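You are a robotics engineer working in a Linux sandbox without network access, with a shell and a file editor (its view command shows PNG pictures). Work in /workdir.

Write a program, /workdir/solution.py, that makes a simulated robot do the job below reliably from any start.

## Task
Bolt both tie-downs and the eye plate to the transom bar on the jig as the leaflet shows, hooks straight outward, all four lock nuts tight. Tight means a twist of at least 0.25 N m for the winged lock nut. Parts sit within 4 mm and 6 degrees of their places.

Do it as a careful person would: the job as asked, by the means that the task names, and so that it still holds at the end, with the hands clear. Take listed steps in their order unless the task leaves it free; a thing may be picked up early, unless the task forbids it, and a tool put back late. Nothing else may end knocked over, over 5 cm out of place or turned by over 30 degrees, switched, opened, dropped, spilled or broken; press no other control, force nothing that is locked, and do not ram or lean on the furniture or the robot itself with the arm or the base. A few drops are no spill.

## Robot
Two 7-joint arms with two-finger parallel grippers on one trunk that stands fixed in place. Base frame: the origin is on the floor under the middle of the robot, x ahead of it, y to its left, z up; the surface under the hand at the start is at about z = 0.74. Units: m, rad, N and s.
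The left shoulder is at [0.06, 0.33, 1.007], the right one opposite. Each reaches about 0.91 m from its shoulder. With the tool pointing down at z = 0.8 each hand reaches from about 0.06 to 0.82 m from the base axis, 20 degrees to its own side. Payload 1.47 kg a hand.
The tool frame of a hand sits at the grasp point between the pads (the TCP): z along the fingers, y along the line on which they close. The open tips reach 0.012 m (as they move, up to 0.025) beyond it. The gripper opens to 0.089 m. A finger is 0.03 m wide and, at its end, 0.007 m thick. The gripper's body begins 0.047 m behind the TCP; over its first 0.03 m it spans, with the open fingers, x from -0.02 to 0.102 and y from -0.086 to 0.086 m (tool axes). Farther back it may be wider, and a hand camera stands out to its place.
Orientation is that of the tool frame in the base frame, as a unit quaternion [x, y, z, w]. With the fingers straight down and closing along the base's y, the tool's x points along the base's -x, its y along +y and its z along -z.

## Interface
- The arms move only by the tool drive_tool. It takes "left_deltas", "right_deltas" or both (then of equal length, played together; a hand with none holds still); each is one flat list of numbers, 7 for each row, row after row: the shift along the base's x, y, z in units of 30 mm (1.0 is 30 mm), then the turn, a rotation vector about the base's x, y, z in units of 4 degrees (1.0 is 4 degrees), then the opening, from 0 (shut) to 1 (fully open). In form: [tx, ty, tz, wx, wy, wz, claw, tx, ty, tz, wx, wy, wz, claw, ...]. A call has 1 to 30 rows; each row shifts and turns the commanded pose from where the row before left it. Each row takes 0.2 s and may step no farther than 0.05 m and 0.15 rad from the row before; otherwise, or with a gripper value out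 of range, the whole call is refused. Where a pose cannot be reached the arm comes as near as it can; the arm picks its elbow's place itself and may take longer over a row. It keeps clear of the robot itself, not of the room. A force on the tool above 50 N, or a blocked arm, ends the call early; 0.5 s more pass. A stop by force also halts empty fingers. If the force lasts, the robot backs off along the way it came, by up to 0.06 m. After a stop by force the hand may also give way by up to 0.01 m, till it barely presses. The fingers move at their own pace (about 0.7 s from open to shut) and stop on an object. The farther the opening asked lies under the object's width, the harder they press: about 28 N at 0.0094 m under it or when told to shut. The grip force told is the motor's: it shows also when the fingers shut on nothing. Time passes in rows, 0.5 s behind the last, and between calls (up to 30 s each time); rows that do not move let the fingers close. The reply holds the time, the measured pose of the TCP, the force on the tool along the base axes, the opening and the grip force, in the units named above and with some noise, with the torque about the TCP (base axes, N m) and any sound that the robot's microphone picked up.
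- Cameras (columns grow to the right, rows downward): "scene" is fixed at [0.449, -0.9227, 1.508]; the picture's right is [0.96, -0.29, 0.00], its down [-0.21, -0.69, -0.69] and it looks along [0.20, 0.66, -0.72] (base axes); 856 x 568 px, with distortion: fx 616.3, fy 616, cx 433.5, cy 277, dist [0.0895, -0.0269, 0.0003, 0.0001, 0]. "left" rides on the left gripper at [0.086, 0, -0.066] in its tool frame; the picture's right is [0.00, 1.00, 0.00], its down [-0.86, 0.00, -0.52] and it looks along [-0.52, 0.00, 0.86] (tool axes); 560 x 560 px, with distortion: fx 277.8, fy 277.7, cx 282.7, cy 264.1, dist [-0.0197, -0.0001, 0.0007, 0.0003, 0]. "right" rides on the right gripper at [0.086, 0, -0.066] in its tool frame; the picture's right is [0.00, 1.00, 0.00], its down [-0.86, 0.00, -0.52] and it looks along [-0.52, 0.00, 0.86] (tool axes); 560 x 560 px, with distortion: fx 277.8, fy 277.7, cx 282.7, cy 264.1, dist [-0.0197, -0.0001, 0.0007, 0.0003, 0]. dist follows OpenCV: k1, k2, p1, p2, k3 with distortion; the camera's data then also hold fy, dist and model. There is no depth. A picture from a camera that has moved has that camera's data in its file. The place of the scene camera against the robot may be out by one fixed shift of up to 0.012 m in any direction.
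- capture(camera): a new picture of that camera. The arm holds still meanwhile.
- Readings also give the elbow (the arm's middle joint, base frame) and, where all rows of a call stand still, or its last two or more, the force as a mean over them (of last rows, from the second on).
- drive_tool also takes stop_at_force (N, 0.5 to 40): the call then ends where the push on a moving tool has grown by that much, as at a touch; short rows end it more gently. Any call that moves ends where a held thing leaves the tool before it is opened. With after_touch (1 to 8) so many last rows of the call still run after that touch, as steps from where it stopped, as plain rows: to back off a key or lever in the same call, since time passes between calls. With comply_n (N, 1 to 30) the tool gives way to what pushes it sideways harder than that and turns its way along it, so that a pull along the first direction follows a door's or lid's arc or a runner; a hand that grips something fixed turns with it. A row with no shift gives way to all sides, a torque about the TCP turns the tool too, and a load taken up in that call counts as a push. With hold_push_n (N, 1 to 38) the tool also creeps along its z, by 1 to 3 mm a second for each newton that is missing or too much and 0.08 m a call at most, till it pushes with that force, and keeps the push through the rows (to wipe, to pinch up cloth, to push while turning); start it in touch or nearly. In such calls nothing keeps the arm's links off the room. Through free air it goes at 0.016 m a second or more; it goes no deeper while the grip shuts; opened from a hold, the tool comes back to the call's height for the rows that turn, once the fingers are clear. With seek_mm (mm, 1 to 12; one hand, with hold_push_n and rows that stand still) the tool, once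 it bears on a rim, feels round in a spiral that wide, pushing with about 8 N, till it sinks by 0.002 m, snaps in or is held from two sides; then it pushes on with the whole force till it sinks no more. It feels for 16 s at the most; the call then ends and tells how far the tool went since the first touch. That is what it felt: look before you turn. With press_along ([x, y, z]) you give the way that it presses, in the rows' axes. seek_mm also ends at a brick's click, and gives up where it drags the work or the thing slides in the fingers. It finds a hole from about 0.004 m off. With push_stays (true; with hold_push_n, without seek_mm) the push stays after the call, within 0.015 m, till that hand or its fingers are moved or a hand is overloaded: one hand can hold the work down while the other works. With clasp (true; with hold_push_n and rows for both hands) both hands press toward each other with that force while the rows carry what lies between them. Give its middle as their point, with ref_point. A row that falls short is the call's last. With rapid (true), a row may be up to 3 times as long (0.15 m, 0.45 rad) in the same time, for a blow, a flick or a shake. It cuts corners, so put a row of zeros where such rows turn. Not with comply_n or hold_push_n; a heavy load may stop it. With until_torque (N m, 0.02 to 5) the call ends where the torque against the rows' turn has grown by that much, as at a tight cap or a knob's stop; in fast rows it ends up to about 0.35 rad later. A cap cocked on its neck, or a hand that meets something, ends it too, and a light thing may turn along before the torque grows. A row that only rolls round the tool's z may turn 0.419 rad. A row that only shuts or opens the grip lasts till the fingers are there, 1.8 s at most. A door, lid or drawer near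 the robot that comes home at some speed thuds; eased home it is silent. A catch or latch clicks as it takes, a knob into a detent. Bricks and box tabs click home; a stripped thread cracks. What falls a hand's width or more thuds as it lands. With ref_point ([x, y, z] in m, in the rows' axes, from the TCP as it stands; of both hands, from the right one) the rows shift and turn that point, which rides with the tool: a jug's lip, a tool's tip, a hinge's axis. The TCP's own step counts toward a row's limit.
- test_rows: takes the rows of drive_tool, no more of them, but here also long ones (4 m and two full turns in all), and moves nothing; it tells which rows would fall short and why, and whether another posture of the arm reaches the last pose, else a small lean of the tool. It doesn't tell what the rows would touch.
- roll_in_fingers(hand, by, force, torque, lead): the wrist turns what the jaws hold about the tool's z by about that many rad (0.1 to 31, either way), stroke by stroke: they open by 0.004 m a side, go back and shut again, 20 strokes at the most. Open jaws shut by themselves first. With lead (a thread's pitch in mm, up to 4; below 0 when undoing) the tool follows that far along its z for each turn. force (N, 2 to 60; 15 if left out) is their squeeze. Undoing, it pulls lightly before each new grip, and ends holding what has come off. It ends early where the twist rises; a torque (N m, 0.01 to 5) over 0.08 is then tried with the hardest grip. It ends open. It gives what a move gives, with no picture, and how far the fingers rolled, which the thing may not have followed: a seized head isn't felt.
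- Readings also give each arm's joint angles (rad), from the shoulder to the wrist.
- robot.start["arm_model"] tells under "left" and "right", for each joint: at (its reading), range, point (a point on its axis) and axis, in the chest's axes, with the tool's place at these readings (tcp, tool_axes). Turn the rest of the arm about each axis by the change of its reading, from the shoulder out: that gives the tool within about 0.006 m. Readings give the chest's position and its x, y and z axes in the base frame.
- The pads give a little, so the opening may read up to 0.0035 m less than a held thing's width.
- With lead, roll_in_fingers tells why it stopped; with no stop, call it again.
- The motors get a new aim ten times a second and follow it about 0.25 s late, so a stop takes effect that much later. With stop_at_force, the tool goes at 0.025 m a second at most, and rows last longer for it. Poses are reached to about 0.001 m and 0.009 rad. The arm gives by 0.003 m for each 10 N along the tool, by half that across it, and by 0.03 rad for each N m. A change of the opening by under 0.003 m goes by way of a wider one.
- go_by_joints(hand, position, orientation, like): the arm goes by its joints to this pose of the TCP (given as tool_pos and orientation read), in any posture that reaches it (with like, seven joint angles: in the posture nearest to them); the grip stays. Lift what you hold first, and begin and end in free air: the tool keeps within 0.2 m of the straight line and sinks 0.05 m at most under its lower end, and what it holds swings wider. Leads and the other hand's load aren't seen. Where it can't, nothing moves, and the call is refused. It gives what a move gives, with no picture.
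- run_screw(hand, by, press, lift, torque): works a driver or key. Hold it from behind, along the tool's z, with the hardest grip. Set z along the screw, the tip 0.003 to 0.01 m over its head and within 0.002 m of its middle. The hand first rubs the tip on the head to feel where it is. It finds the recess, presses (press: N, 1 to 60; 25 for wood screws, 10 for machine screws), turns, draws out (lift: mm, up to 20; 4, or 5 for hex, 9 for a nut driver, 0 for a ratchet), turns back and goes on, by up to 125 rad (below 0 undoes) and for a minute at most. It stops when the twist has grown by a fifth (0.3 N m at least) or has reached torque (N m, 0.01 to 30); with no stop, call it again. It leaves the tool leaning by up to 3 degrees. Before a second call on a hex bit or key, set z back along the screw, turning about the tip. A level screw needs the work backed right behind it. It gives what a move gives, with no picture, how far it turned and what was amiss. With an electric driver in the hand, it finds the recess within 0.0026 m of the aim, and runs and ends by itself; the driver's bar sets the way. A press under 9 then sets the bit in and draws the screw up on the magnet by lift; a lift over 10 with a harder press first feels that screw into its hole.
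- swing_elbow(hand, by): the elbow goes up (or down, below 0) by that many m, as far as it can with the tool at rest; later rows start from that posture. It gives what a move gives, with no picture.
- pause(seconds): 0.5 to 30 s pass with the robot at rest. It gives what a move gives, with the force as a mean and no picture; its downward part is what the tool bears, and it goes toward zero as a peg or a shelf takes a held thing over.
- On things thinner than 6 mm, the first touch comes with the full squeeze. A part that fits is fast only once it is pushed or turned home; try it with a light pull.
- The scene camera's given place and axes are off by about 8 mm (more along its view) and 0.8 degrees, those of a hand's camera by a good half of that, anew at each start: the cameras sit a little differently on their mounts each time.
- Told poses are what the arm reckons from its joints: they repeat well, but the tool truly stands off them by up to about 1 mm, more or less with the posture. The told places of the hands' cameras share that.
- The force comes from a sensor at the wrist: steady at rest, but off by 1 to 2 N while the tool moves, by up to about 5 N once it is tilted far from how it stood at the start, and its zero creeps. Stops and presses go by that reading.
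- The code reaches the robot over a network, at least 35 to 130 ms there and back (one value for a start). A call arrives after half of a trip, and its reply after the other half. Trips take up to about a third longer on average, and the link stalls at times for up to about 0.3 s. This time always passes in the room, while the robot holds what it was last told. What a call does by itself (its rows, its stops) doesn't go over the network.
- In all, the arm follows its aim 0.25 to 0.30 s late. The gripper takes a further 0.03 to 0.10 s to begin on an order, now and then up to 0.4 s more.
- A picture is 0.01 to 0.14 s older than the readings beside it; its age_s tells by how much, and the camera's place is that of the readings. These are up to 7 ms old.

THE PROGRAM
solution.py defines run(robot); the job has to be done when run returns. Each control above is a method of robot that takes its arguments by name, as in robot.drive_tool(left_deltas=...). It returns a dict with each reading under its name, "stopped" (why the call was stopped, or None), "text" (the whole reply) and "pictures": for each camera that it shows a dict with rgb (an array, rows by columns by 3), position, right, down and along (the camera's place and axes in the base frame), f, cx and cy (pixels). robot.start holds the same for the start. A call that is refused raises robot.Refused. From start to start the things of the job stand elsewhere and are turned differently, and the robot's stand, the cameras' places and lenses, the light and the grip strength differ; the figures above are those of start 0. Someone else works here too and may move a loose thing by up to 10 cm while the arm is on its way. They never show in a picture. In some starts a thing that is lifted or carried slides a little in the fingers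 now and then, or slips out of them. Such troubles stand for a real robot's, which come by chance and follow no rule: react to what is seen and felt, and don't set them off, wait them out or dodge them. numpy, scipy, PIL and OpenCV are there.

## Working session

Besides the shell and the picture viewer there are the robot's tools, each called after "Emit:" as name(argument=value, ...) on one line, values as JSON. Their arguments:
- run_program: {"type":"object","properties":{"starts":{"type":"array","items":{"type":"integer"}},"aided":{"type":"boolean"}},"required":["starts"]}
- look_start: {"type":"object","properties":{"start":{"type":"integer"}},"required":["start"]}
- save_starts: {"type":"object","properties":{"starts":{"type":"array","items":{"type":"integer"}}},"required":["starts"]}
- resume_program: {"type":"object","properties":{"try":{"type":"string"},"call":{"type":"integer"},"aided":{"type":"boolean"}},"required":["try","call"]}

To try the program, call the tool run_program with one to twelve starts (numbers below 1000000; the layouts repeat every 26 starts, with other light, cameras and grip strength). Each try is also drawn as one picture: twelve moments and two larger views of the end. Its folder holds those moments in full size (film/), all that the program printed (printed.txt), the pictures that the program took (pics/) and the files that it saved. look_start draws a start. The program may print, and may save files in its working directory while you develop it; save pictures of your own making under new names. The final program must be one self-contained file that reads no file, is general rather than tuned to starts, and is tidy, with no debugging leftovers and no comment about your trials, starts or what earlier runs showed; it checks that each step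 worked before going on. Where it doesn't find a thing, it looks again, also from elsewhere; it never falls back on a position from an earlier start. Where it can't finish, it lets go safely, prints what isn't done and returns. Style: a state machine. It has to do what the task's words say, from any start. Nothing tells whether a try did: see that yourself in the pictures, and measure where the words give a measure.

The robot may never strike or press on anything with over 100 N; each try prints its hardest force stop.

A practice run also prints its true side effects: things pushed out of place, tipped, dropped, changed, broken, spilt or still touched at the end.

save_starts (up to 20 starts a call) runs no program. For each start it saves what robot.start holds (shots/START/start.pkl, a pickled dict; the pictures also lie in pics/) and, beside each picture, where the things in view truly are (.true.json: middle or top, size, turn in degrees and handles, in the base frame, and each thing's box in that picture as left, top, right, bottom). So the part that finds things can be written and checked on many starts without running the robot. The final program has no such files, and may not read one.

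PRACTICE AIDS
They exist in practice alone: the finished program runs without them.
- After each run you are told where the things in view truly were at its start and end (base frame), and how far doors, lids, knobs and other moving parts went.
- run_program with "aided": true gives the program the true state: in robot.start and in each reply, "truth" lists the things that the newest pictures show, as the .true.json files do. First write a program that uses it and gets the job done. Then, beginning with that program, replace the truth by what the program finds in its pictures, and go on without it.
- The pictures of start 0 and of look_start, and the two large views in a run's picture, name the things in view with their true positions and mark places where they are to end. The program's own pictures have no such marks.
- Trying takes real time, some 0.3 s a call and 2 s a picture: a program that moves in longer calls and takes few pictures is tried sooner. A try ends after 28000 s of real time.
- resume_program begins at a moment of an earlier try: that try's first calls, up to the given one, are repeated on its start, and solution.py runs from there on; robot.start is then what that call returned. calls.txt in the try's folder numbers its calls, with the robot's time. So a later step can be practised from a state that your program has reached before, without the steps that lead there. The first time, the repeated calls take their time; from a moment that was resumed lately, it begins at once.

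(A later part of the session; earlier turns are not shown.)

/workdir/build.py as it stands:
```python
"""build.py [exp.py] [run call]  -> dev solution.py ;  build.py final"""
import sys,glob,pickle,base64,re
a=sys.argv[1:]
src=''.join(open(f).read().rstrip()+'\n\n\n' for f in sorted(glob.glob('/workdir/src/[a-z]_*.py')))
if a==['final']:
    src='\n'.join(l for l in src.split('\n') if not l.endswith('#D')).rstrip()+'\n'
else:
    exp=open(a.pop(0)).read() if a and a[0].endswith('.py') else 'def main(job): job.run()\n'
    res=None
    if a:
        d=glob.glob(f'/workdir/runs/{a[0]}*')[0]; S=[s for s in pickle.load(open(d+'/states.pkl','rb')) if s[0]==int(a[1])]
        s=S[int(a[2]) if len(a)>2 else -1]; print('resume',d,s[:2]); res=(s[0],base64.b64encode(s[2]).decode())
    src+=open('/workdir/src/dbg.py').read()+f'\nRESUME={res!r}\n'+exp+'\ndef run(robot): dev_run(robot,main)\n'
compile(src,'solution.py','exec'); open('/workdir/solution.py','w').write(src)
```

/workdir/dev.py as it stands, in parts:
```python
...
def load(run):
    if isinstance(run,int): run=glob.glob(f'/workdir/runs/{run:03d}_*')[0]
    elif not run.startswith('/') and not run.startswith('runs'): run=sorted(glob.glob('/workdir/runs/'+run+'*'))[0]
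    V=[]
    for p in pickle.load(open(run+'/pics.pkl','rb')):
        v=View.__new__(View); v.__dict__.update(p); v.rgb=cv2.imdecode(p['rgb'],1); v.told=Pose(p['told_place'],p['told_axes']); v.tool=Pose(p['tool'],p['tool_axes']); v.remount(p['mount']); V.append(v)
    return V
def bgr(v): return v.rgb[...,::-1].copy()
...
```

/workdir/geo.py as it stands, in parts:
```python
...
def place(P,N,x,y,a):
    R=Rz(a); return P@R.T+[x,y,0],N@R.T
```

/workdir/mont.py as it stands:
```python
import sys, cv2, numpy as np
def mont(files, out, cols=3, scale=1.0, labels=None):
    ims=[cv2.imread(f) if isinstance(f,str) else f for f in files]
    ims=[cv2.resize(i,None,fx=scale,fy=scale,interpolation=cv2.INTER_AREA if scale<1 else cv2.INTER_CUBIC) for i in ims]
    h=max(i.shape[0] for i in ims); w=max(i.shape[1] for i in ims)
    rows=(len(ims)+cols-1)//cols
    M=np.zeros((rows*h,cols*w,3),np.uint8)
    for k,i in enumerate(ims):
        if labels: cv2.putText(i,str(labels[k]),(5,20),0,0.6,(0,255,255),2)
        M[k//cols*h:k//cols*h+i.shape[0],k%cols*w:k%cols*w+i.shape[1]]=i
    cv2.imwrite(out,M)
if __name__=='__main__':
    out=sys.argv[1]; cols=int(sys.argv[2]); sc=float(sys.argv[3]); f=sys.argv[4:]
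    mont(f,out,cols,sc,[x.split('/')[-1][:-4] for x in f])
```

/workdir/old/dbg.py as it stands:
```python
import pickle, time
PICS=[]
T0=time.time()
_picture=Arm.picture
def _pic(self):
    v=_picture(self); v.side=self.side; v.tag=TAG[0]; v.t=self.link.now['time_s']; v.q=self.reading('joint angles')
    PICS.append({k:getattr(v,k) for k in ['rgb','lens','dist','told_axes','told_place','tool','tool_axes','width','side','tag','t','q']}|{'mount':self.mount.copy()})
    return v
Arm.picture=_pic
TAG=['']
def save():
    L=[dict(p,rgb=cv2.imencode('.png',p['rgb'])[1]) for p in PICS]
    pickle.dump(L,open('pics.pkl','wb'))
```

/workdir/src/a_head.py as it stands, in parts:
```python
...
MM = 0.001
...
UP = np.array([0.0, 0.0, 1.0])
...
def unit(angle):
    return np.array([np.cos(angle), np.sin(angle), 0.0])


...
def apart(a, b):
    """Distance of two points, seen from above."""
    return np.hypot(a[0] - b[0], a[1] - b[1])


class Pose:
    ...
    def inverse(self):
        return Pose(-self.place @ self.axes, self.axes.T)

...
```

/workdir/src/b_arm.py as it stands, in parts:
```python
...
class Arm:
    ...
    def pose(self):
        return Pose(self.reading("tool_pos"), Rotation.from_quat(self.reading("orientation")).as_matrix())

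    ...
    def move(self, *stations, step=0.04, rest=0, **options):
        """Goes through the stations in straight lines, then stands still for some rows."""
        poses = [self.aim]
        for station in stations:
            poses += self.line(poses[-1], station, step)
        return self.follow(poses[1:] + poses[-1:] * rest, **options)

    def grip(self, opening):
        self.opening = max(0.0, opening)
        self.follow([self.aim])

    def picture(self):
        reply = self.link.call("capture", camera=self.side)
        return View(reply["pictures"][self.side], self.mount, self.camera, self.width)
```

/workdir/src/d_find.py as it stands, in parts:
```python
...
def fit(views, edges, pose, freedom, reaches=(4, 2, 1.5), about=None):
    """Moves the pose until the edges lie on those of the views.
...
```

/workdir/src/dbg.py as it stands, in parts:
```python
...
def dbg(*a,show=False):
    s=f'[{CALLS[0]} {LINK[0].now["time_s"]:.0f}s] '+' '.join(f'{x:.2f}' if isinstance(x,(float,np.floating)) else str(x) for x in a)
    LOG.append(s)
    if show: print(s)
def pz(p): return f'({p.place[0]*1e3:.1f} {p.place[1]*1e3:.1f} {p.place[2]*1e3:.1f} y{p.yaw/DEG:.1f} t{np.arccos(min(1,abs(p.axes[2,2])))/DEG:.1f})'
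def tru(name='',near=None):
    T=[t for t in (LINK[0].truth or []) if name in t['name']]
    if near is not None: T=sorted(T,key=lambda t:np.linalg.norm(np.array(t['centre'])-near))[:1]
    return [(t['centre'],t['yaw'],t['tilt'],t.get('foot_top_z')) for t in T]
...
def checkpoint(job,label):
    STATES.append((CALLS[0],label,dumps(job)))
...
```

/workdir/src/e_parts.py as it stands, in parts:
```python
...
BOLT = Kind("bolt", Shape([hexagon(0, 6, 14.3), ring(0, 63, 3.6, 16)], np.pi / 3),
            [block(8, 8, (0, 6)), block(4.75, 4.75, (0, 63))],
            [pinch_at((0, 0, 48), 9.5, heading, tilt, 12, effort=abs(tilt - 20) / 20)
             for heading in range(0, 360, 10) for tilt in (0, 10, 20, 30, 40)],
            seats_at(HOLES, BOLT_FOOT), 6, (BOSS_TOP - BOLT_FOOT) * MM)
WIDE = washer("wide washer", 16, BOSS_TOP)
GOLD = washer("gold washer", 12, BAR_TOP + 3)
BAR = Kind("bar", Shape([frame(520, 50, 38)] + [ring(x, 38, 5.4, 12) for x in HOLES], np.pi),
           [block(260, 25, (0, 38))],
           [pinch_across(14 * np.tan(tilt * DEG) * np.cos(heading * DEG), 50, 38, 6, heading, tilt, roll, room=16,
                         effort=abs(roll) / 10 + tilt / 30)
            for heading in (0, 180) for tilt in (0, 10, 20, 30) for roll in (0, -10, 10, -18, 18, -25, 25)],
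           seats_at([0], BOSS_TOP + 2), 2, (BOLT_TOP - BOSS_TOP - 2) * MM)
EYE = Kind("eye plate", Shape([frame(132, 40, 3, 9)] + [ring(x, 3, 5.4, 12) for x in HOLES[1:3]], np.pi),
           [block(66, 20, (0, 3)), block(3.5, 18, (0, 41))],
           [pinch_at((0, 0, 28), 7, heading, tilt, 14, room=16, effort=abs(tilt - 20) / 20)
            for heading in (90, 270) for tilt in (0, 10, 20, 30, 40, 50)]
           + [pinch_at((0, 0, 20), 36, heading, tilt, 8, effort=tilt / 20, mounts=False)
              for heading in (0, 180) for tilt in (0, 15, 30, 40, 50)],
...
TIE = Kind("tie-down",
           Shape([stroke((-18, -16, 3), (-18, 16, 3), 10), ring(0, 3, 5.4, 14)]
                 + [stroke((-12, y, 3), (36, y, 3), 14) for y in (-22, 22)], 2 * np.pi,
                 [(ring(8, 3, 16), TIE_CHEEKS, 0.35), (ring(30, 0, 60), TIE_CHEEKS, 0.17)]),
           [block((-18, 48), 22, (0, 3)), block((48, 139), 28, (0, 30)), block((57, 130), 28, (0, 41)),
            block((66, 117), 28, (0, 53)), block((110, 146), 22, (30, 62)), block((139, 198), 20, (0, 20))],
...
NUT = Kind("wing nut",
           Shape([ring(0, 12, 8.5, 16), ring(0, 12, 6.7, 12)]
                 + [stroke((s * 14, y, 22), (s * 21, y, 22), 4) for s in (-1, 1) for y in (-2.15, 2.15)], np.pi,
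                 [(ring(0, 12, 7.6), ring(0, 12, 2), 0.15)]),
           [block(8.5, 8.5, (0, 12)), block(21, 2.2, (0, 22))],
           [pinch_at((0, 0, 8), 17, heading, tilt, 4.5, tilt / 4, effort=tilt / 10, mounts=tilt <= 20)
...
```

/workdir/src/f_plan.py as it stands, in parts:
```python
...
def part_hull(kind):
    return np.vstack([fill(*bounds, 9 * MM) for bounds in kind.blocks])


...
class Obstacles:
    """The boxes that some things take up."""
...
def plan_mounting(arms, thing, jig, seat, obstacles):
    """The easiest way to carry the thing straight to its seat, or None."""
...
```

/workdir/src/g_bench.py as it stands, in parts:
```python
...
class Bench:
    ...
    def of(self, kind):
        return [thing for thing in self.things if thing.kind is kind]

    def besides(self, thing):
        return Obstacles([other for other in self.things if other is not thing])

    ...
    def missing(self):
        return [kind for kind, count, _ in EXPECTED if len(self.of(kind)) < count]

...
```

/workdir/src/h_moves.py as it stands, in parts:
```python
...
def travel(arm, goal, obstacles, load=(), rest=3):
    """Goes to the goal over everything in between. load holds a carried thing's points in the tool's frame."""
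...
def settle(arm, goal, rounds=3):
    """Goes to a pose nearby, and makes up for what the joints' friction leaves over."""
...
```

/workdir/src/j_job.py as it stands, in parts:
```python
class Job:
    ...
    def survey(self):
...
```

View /workdir/view/a.png

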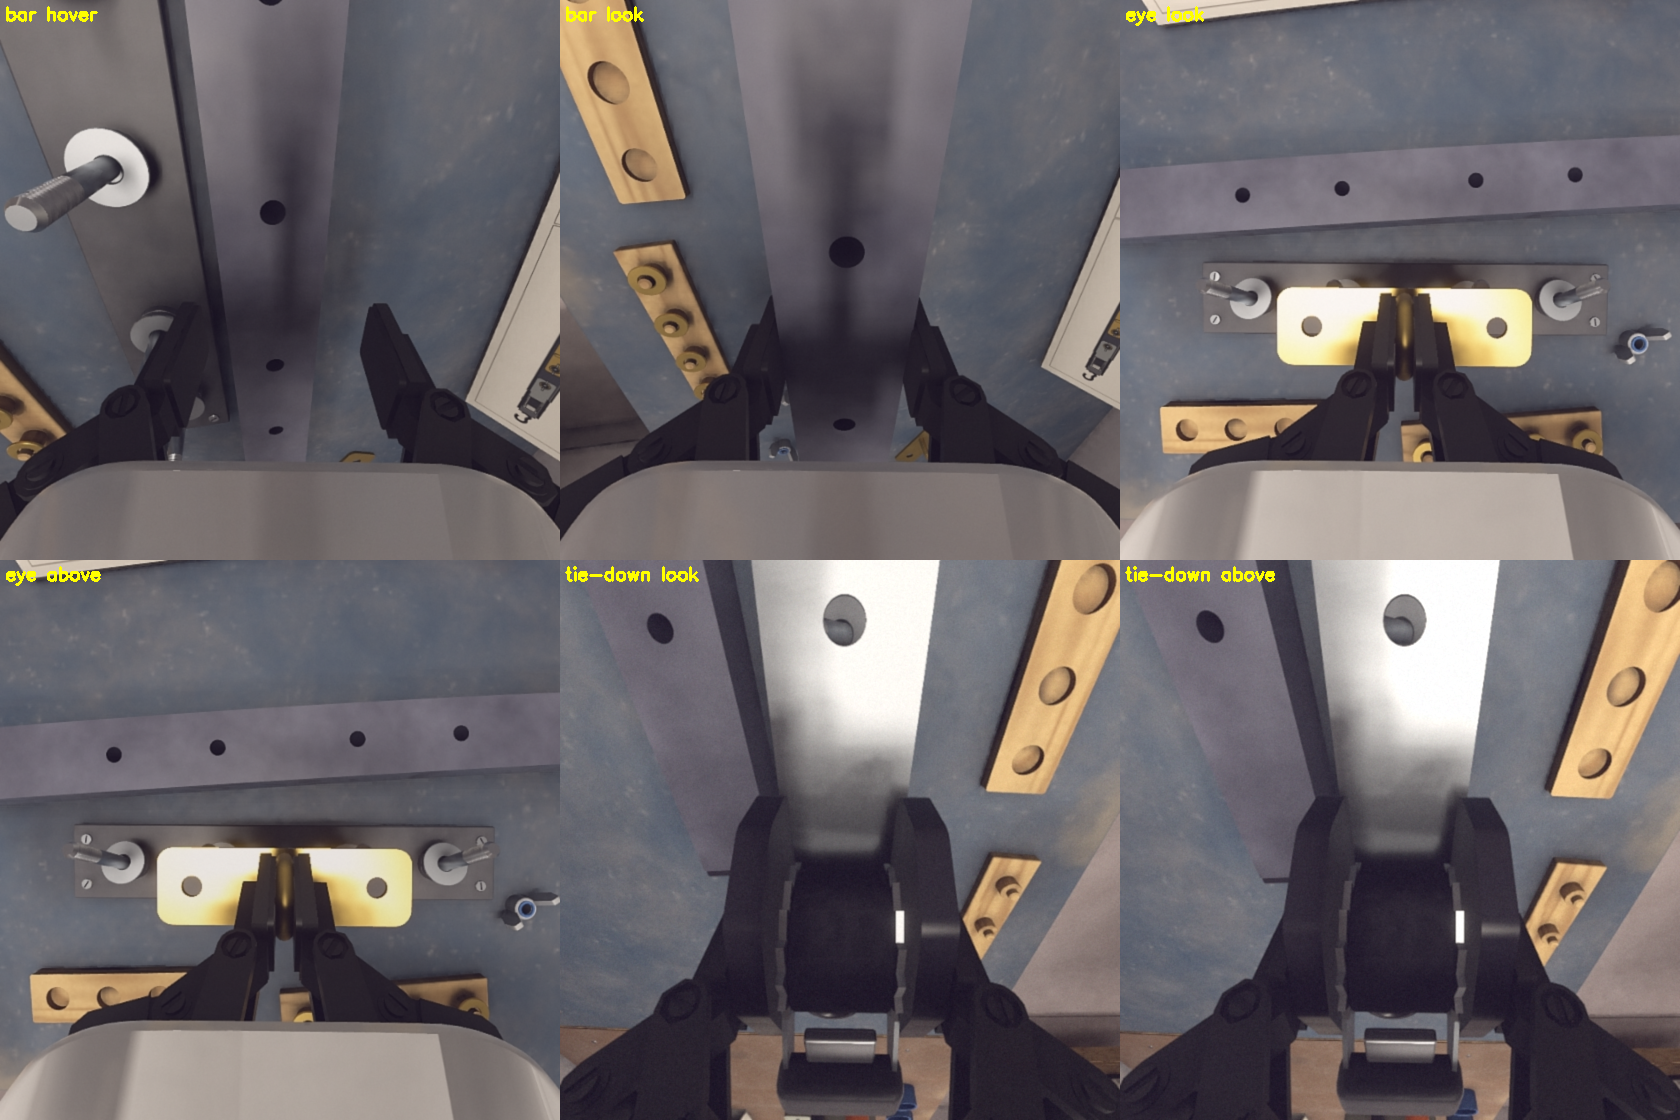

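```bash
cd /workdir && cat > t.py <<'E'
from dev import *
V=load('012'); W=load('014')
print([v.tag for v in V][:16])
S=[v for v in V if v.tag=='bolt look'][:2]+[v for v in V if v.tag=='bolt above'][:1]+[v for v in V if v.tag=='wide look'][:1]+[v for v in V if v.tag=='bolt hover'][:1]+[v for v in W if v.tag=='small gold look'][1:2]
mont([bgr(v)[130:410,150:430] for v in S],'view/a.png',3,1.8,[v.tag for v in S])
E
python3 t.py
```

```text
['bolt hover', 'bolt grip', 'bolt lift', 'bolt look', 'bolt above', 'bolt touch', 'bolt after', 'bolt hover', 'bolt grip', 'bolt lift', 'bolt look', 'bolt above', 'bolt touch', 'bolt after', 'bolt hover', 'bolt grip']
```

View /workdir/view/a.png

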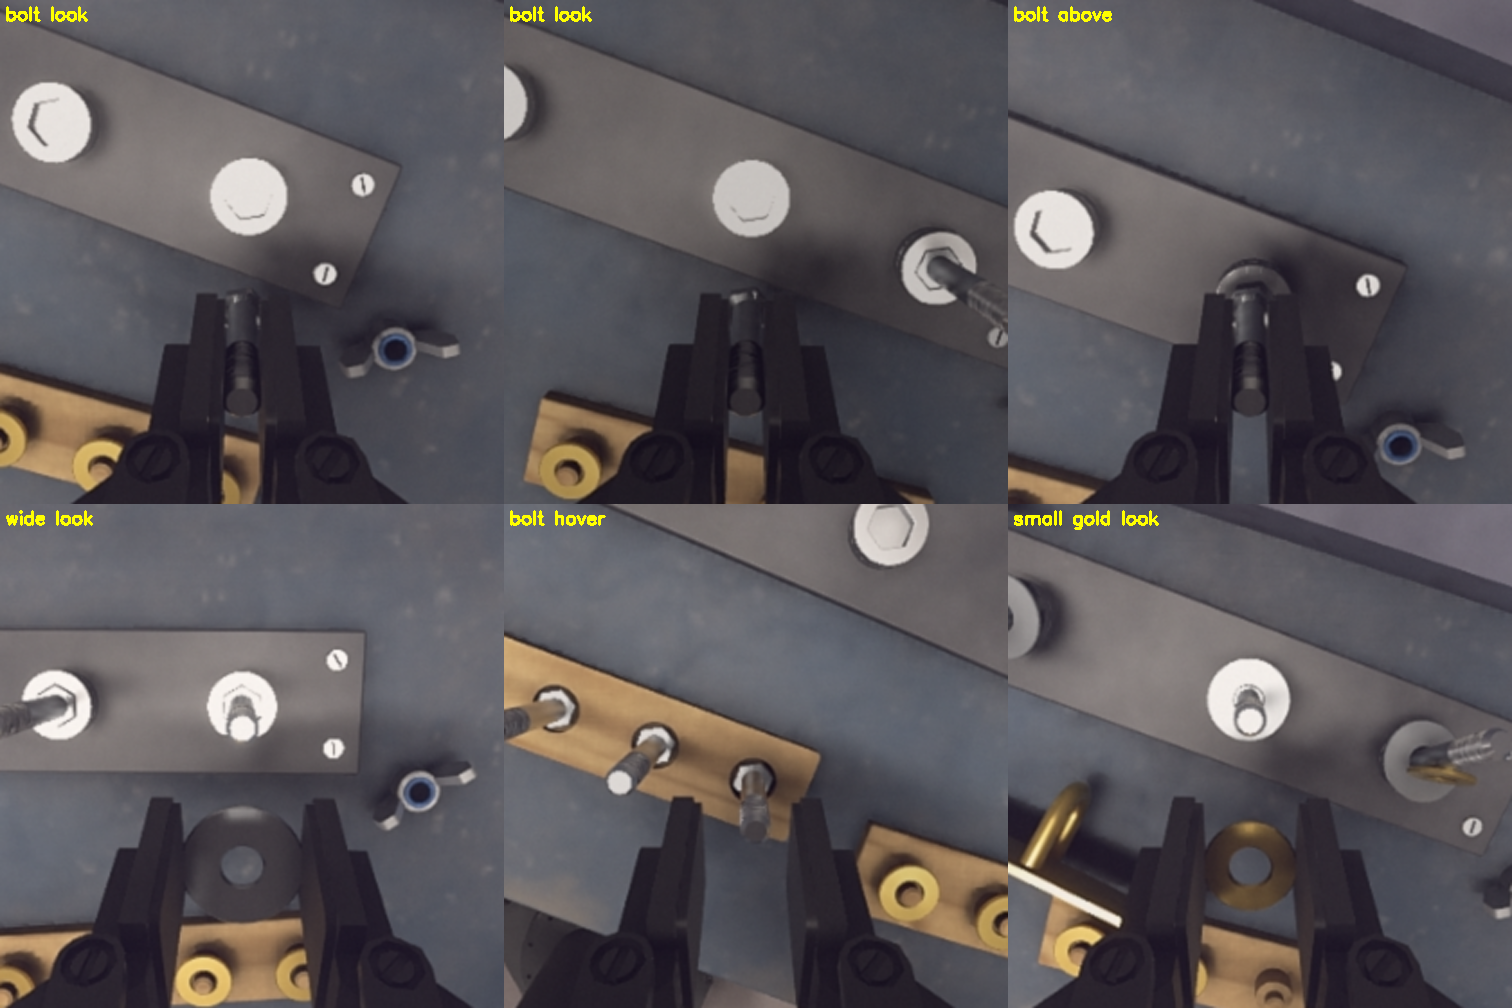

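```bash
cd /workdir && cat > x5.py <<'E'
NAMES={BOLT:'bolt',WIDE:'wide',GOLD:'small gold',BAR:'bar',EYE:'eye',TIE:'tie-down',NUT:'nut'}
def chk(tag,K,pose,arm):
    TAG[0]=NAMES[K]+' '+tag; v=arm.picture(); c=pose.carry((0,0,0.0315 if K is BOLT else 0.001)); t=tru(NAMES[K],c)
    if not t: dbg(tag,'unseen',show=True); return v
    d=(np.array(t[0][0])-c)/MM; bad=np.abs(d).max()>2.2 or t[0][2]>2
    dbg(K.name,tag,d,t[0][2],arm.width/MM,show=bad); return v
def carry(job,t,p,squeeze=0.02):
    B=job.bench; K=t.kind; O=B.besides(t); arm=p.arm; g=p.grasp; nm=NAMES[K]
    for a in job.arms:
        if a is not arm and apart(a.aim.place,a.home.place)>0.01: travel(a,a.home,Obstacles(B.things),rest=1)
    dbg('----',K.name,arm.side,pz(g.tool),p.seat)
    arm.opening=g.width+g.room
    T=t.pose@g.tool
    travel(arm,T+0.035*UP,Obstacles(B.things)); v=chk('hover',K,t.pose,arm)
    q,sup=fit([v],K.shape.edges,t.pose,(2*MM,2*MM,0,0,0,0)); dbg('hover',pz(t.pose),pz(q),sup); t.pose=q
    T=t.pose@g.tool
    if arm.move(T,step=0.005,stop_at_force=5): dbg('down stopped',show=True); arm.move(arm.aim+0.04*UP); return
    settle(arm,T,1)
    arm.grip(g.width-squeeze); held=arm.pose.inverse@t.pose; chk('grip',K,arm.pose@held,arm)
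    arm.move(arm.aim+0.015*UP,step=0.005,rest=3); chk('lift',K,arm.pose@held,arm)
    G=p.goal@held.inverse; load=[held.carry(part_hull(K))]
    E=G+(K.entry+0.006)*UP
    try: travel(arm,E+0.008*UP-0.035*unit(G.yaw),O,load)
    except Trouble as e: dbg(e,show=True); chk('lost',K,arm.pose@held,arm); return
    chk('look',K,arm.pose@held,arm)
    settle(arm,E,2); chk('above',K,arm.pose@held,arm)
    r=arm.move(arm.aim-(K.entry+0.008)*UP,step=0.002,stop_at_force=3); h=((arm.pose@held).place-p.goal.place)/MM; dbg('touch',h,arm.force,show=h[2]>2); chk('touch',K,arm.pose@held,arm)
    arm.grip(g.width+min(g.room,0.008)); up=max(0.035,K.entry+0.02)
    arm.move(arm.aim+up*UP,step=0.015,rest=2); chk('after',K,p.goal,arm)
    t.pose=p.goal
def main(job):
    job.survey(); B=job.bench; dbg('missing',[k.name for k in B.missing()],show=bool(B.missing())); checkpoint(job,'surveyed')
    for K,sq in ((BOLT,0.02),(WIDE,0.005)):
        for k,t in enumerate(sorted(B.of(K),key=lambda t:t.pose.place[1])):
            carry(job,t,plan_mounting(job.arms,t,B.jig,k,B.besides(t)),sq); t.seat=k; checkpoint(job,'done')
E
python3 build.py x5.py
```

```text
(no output)
```

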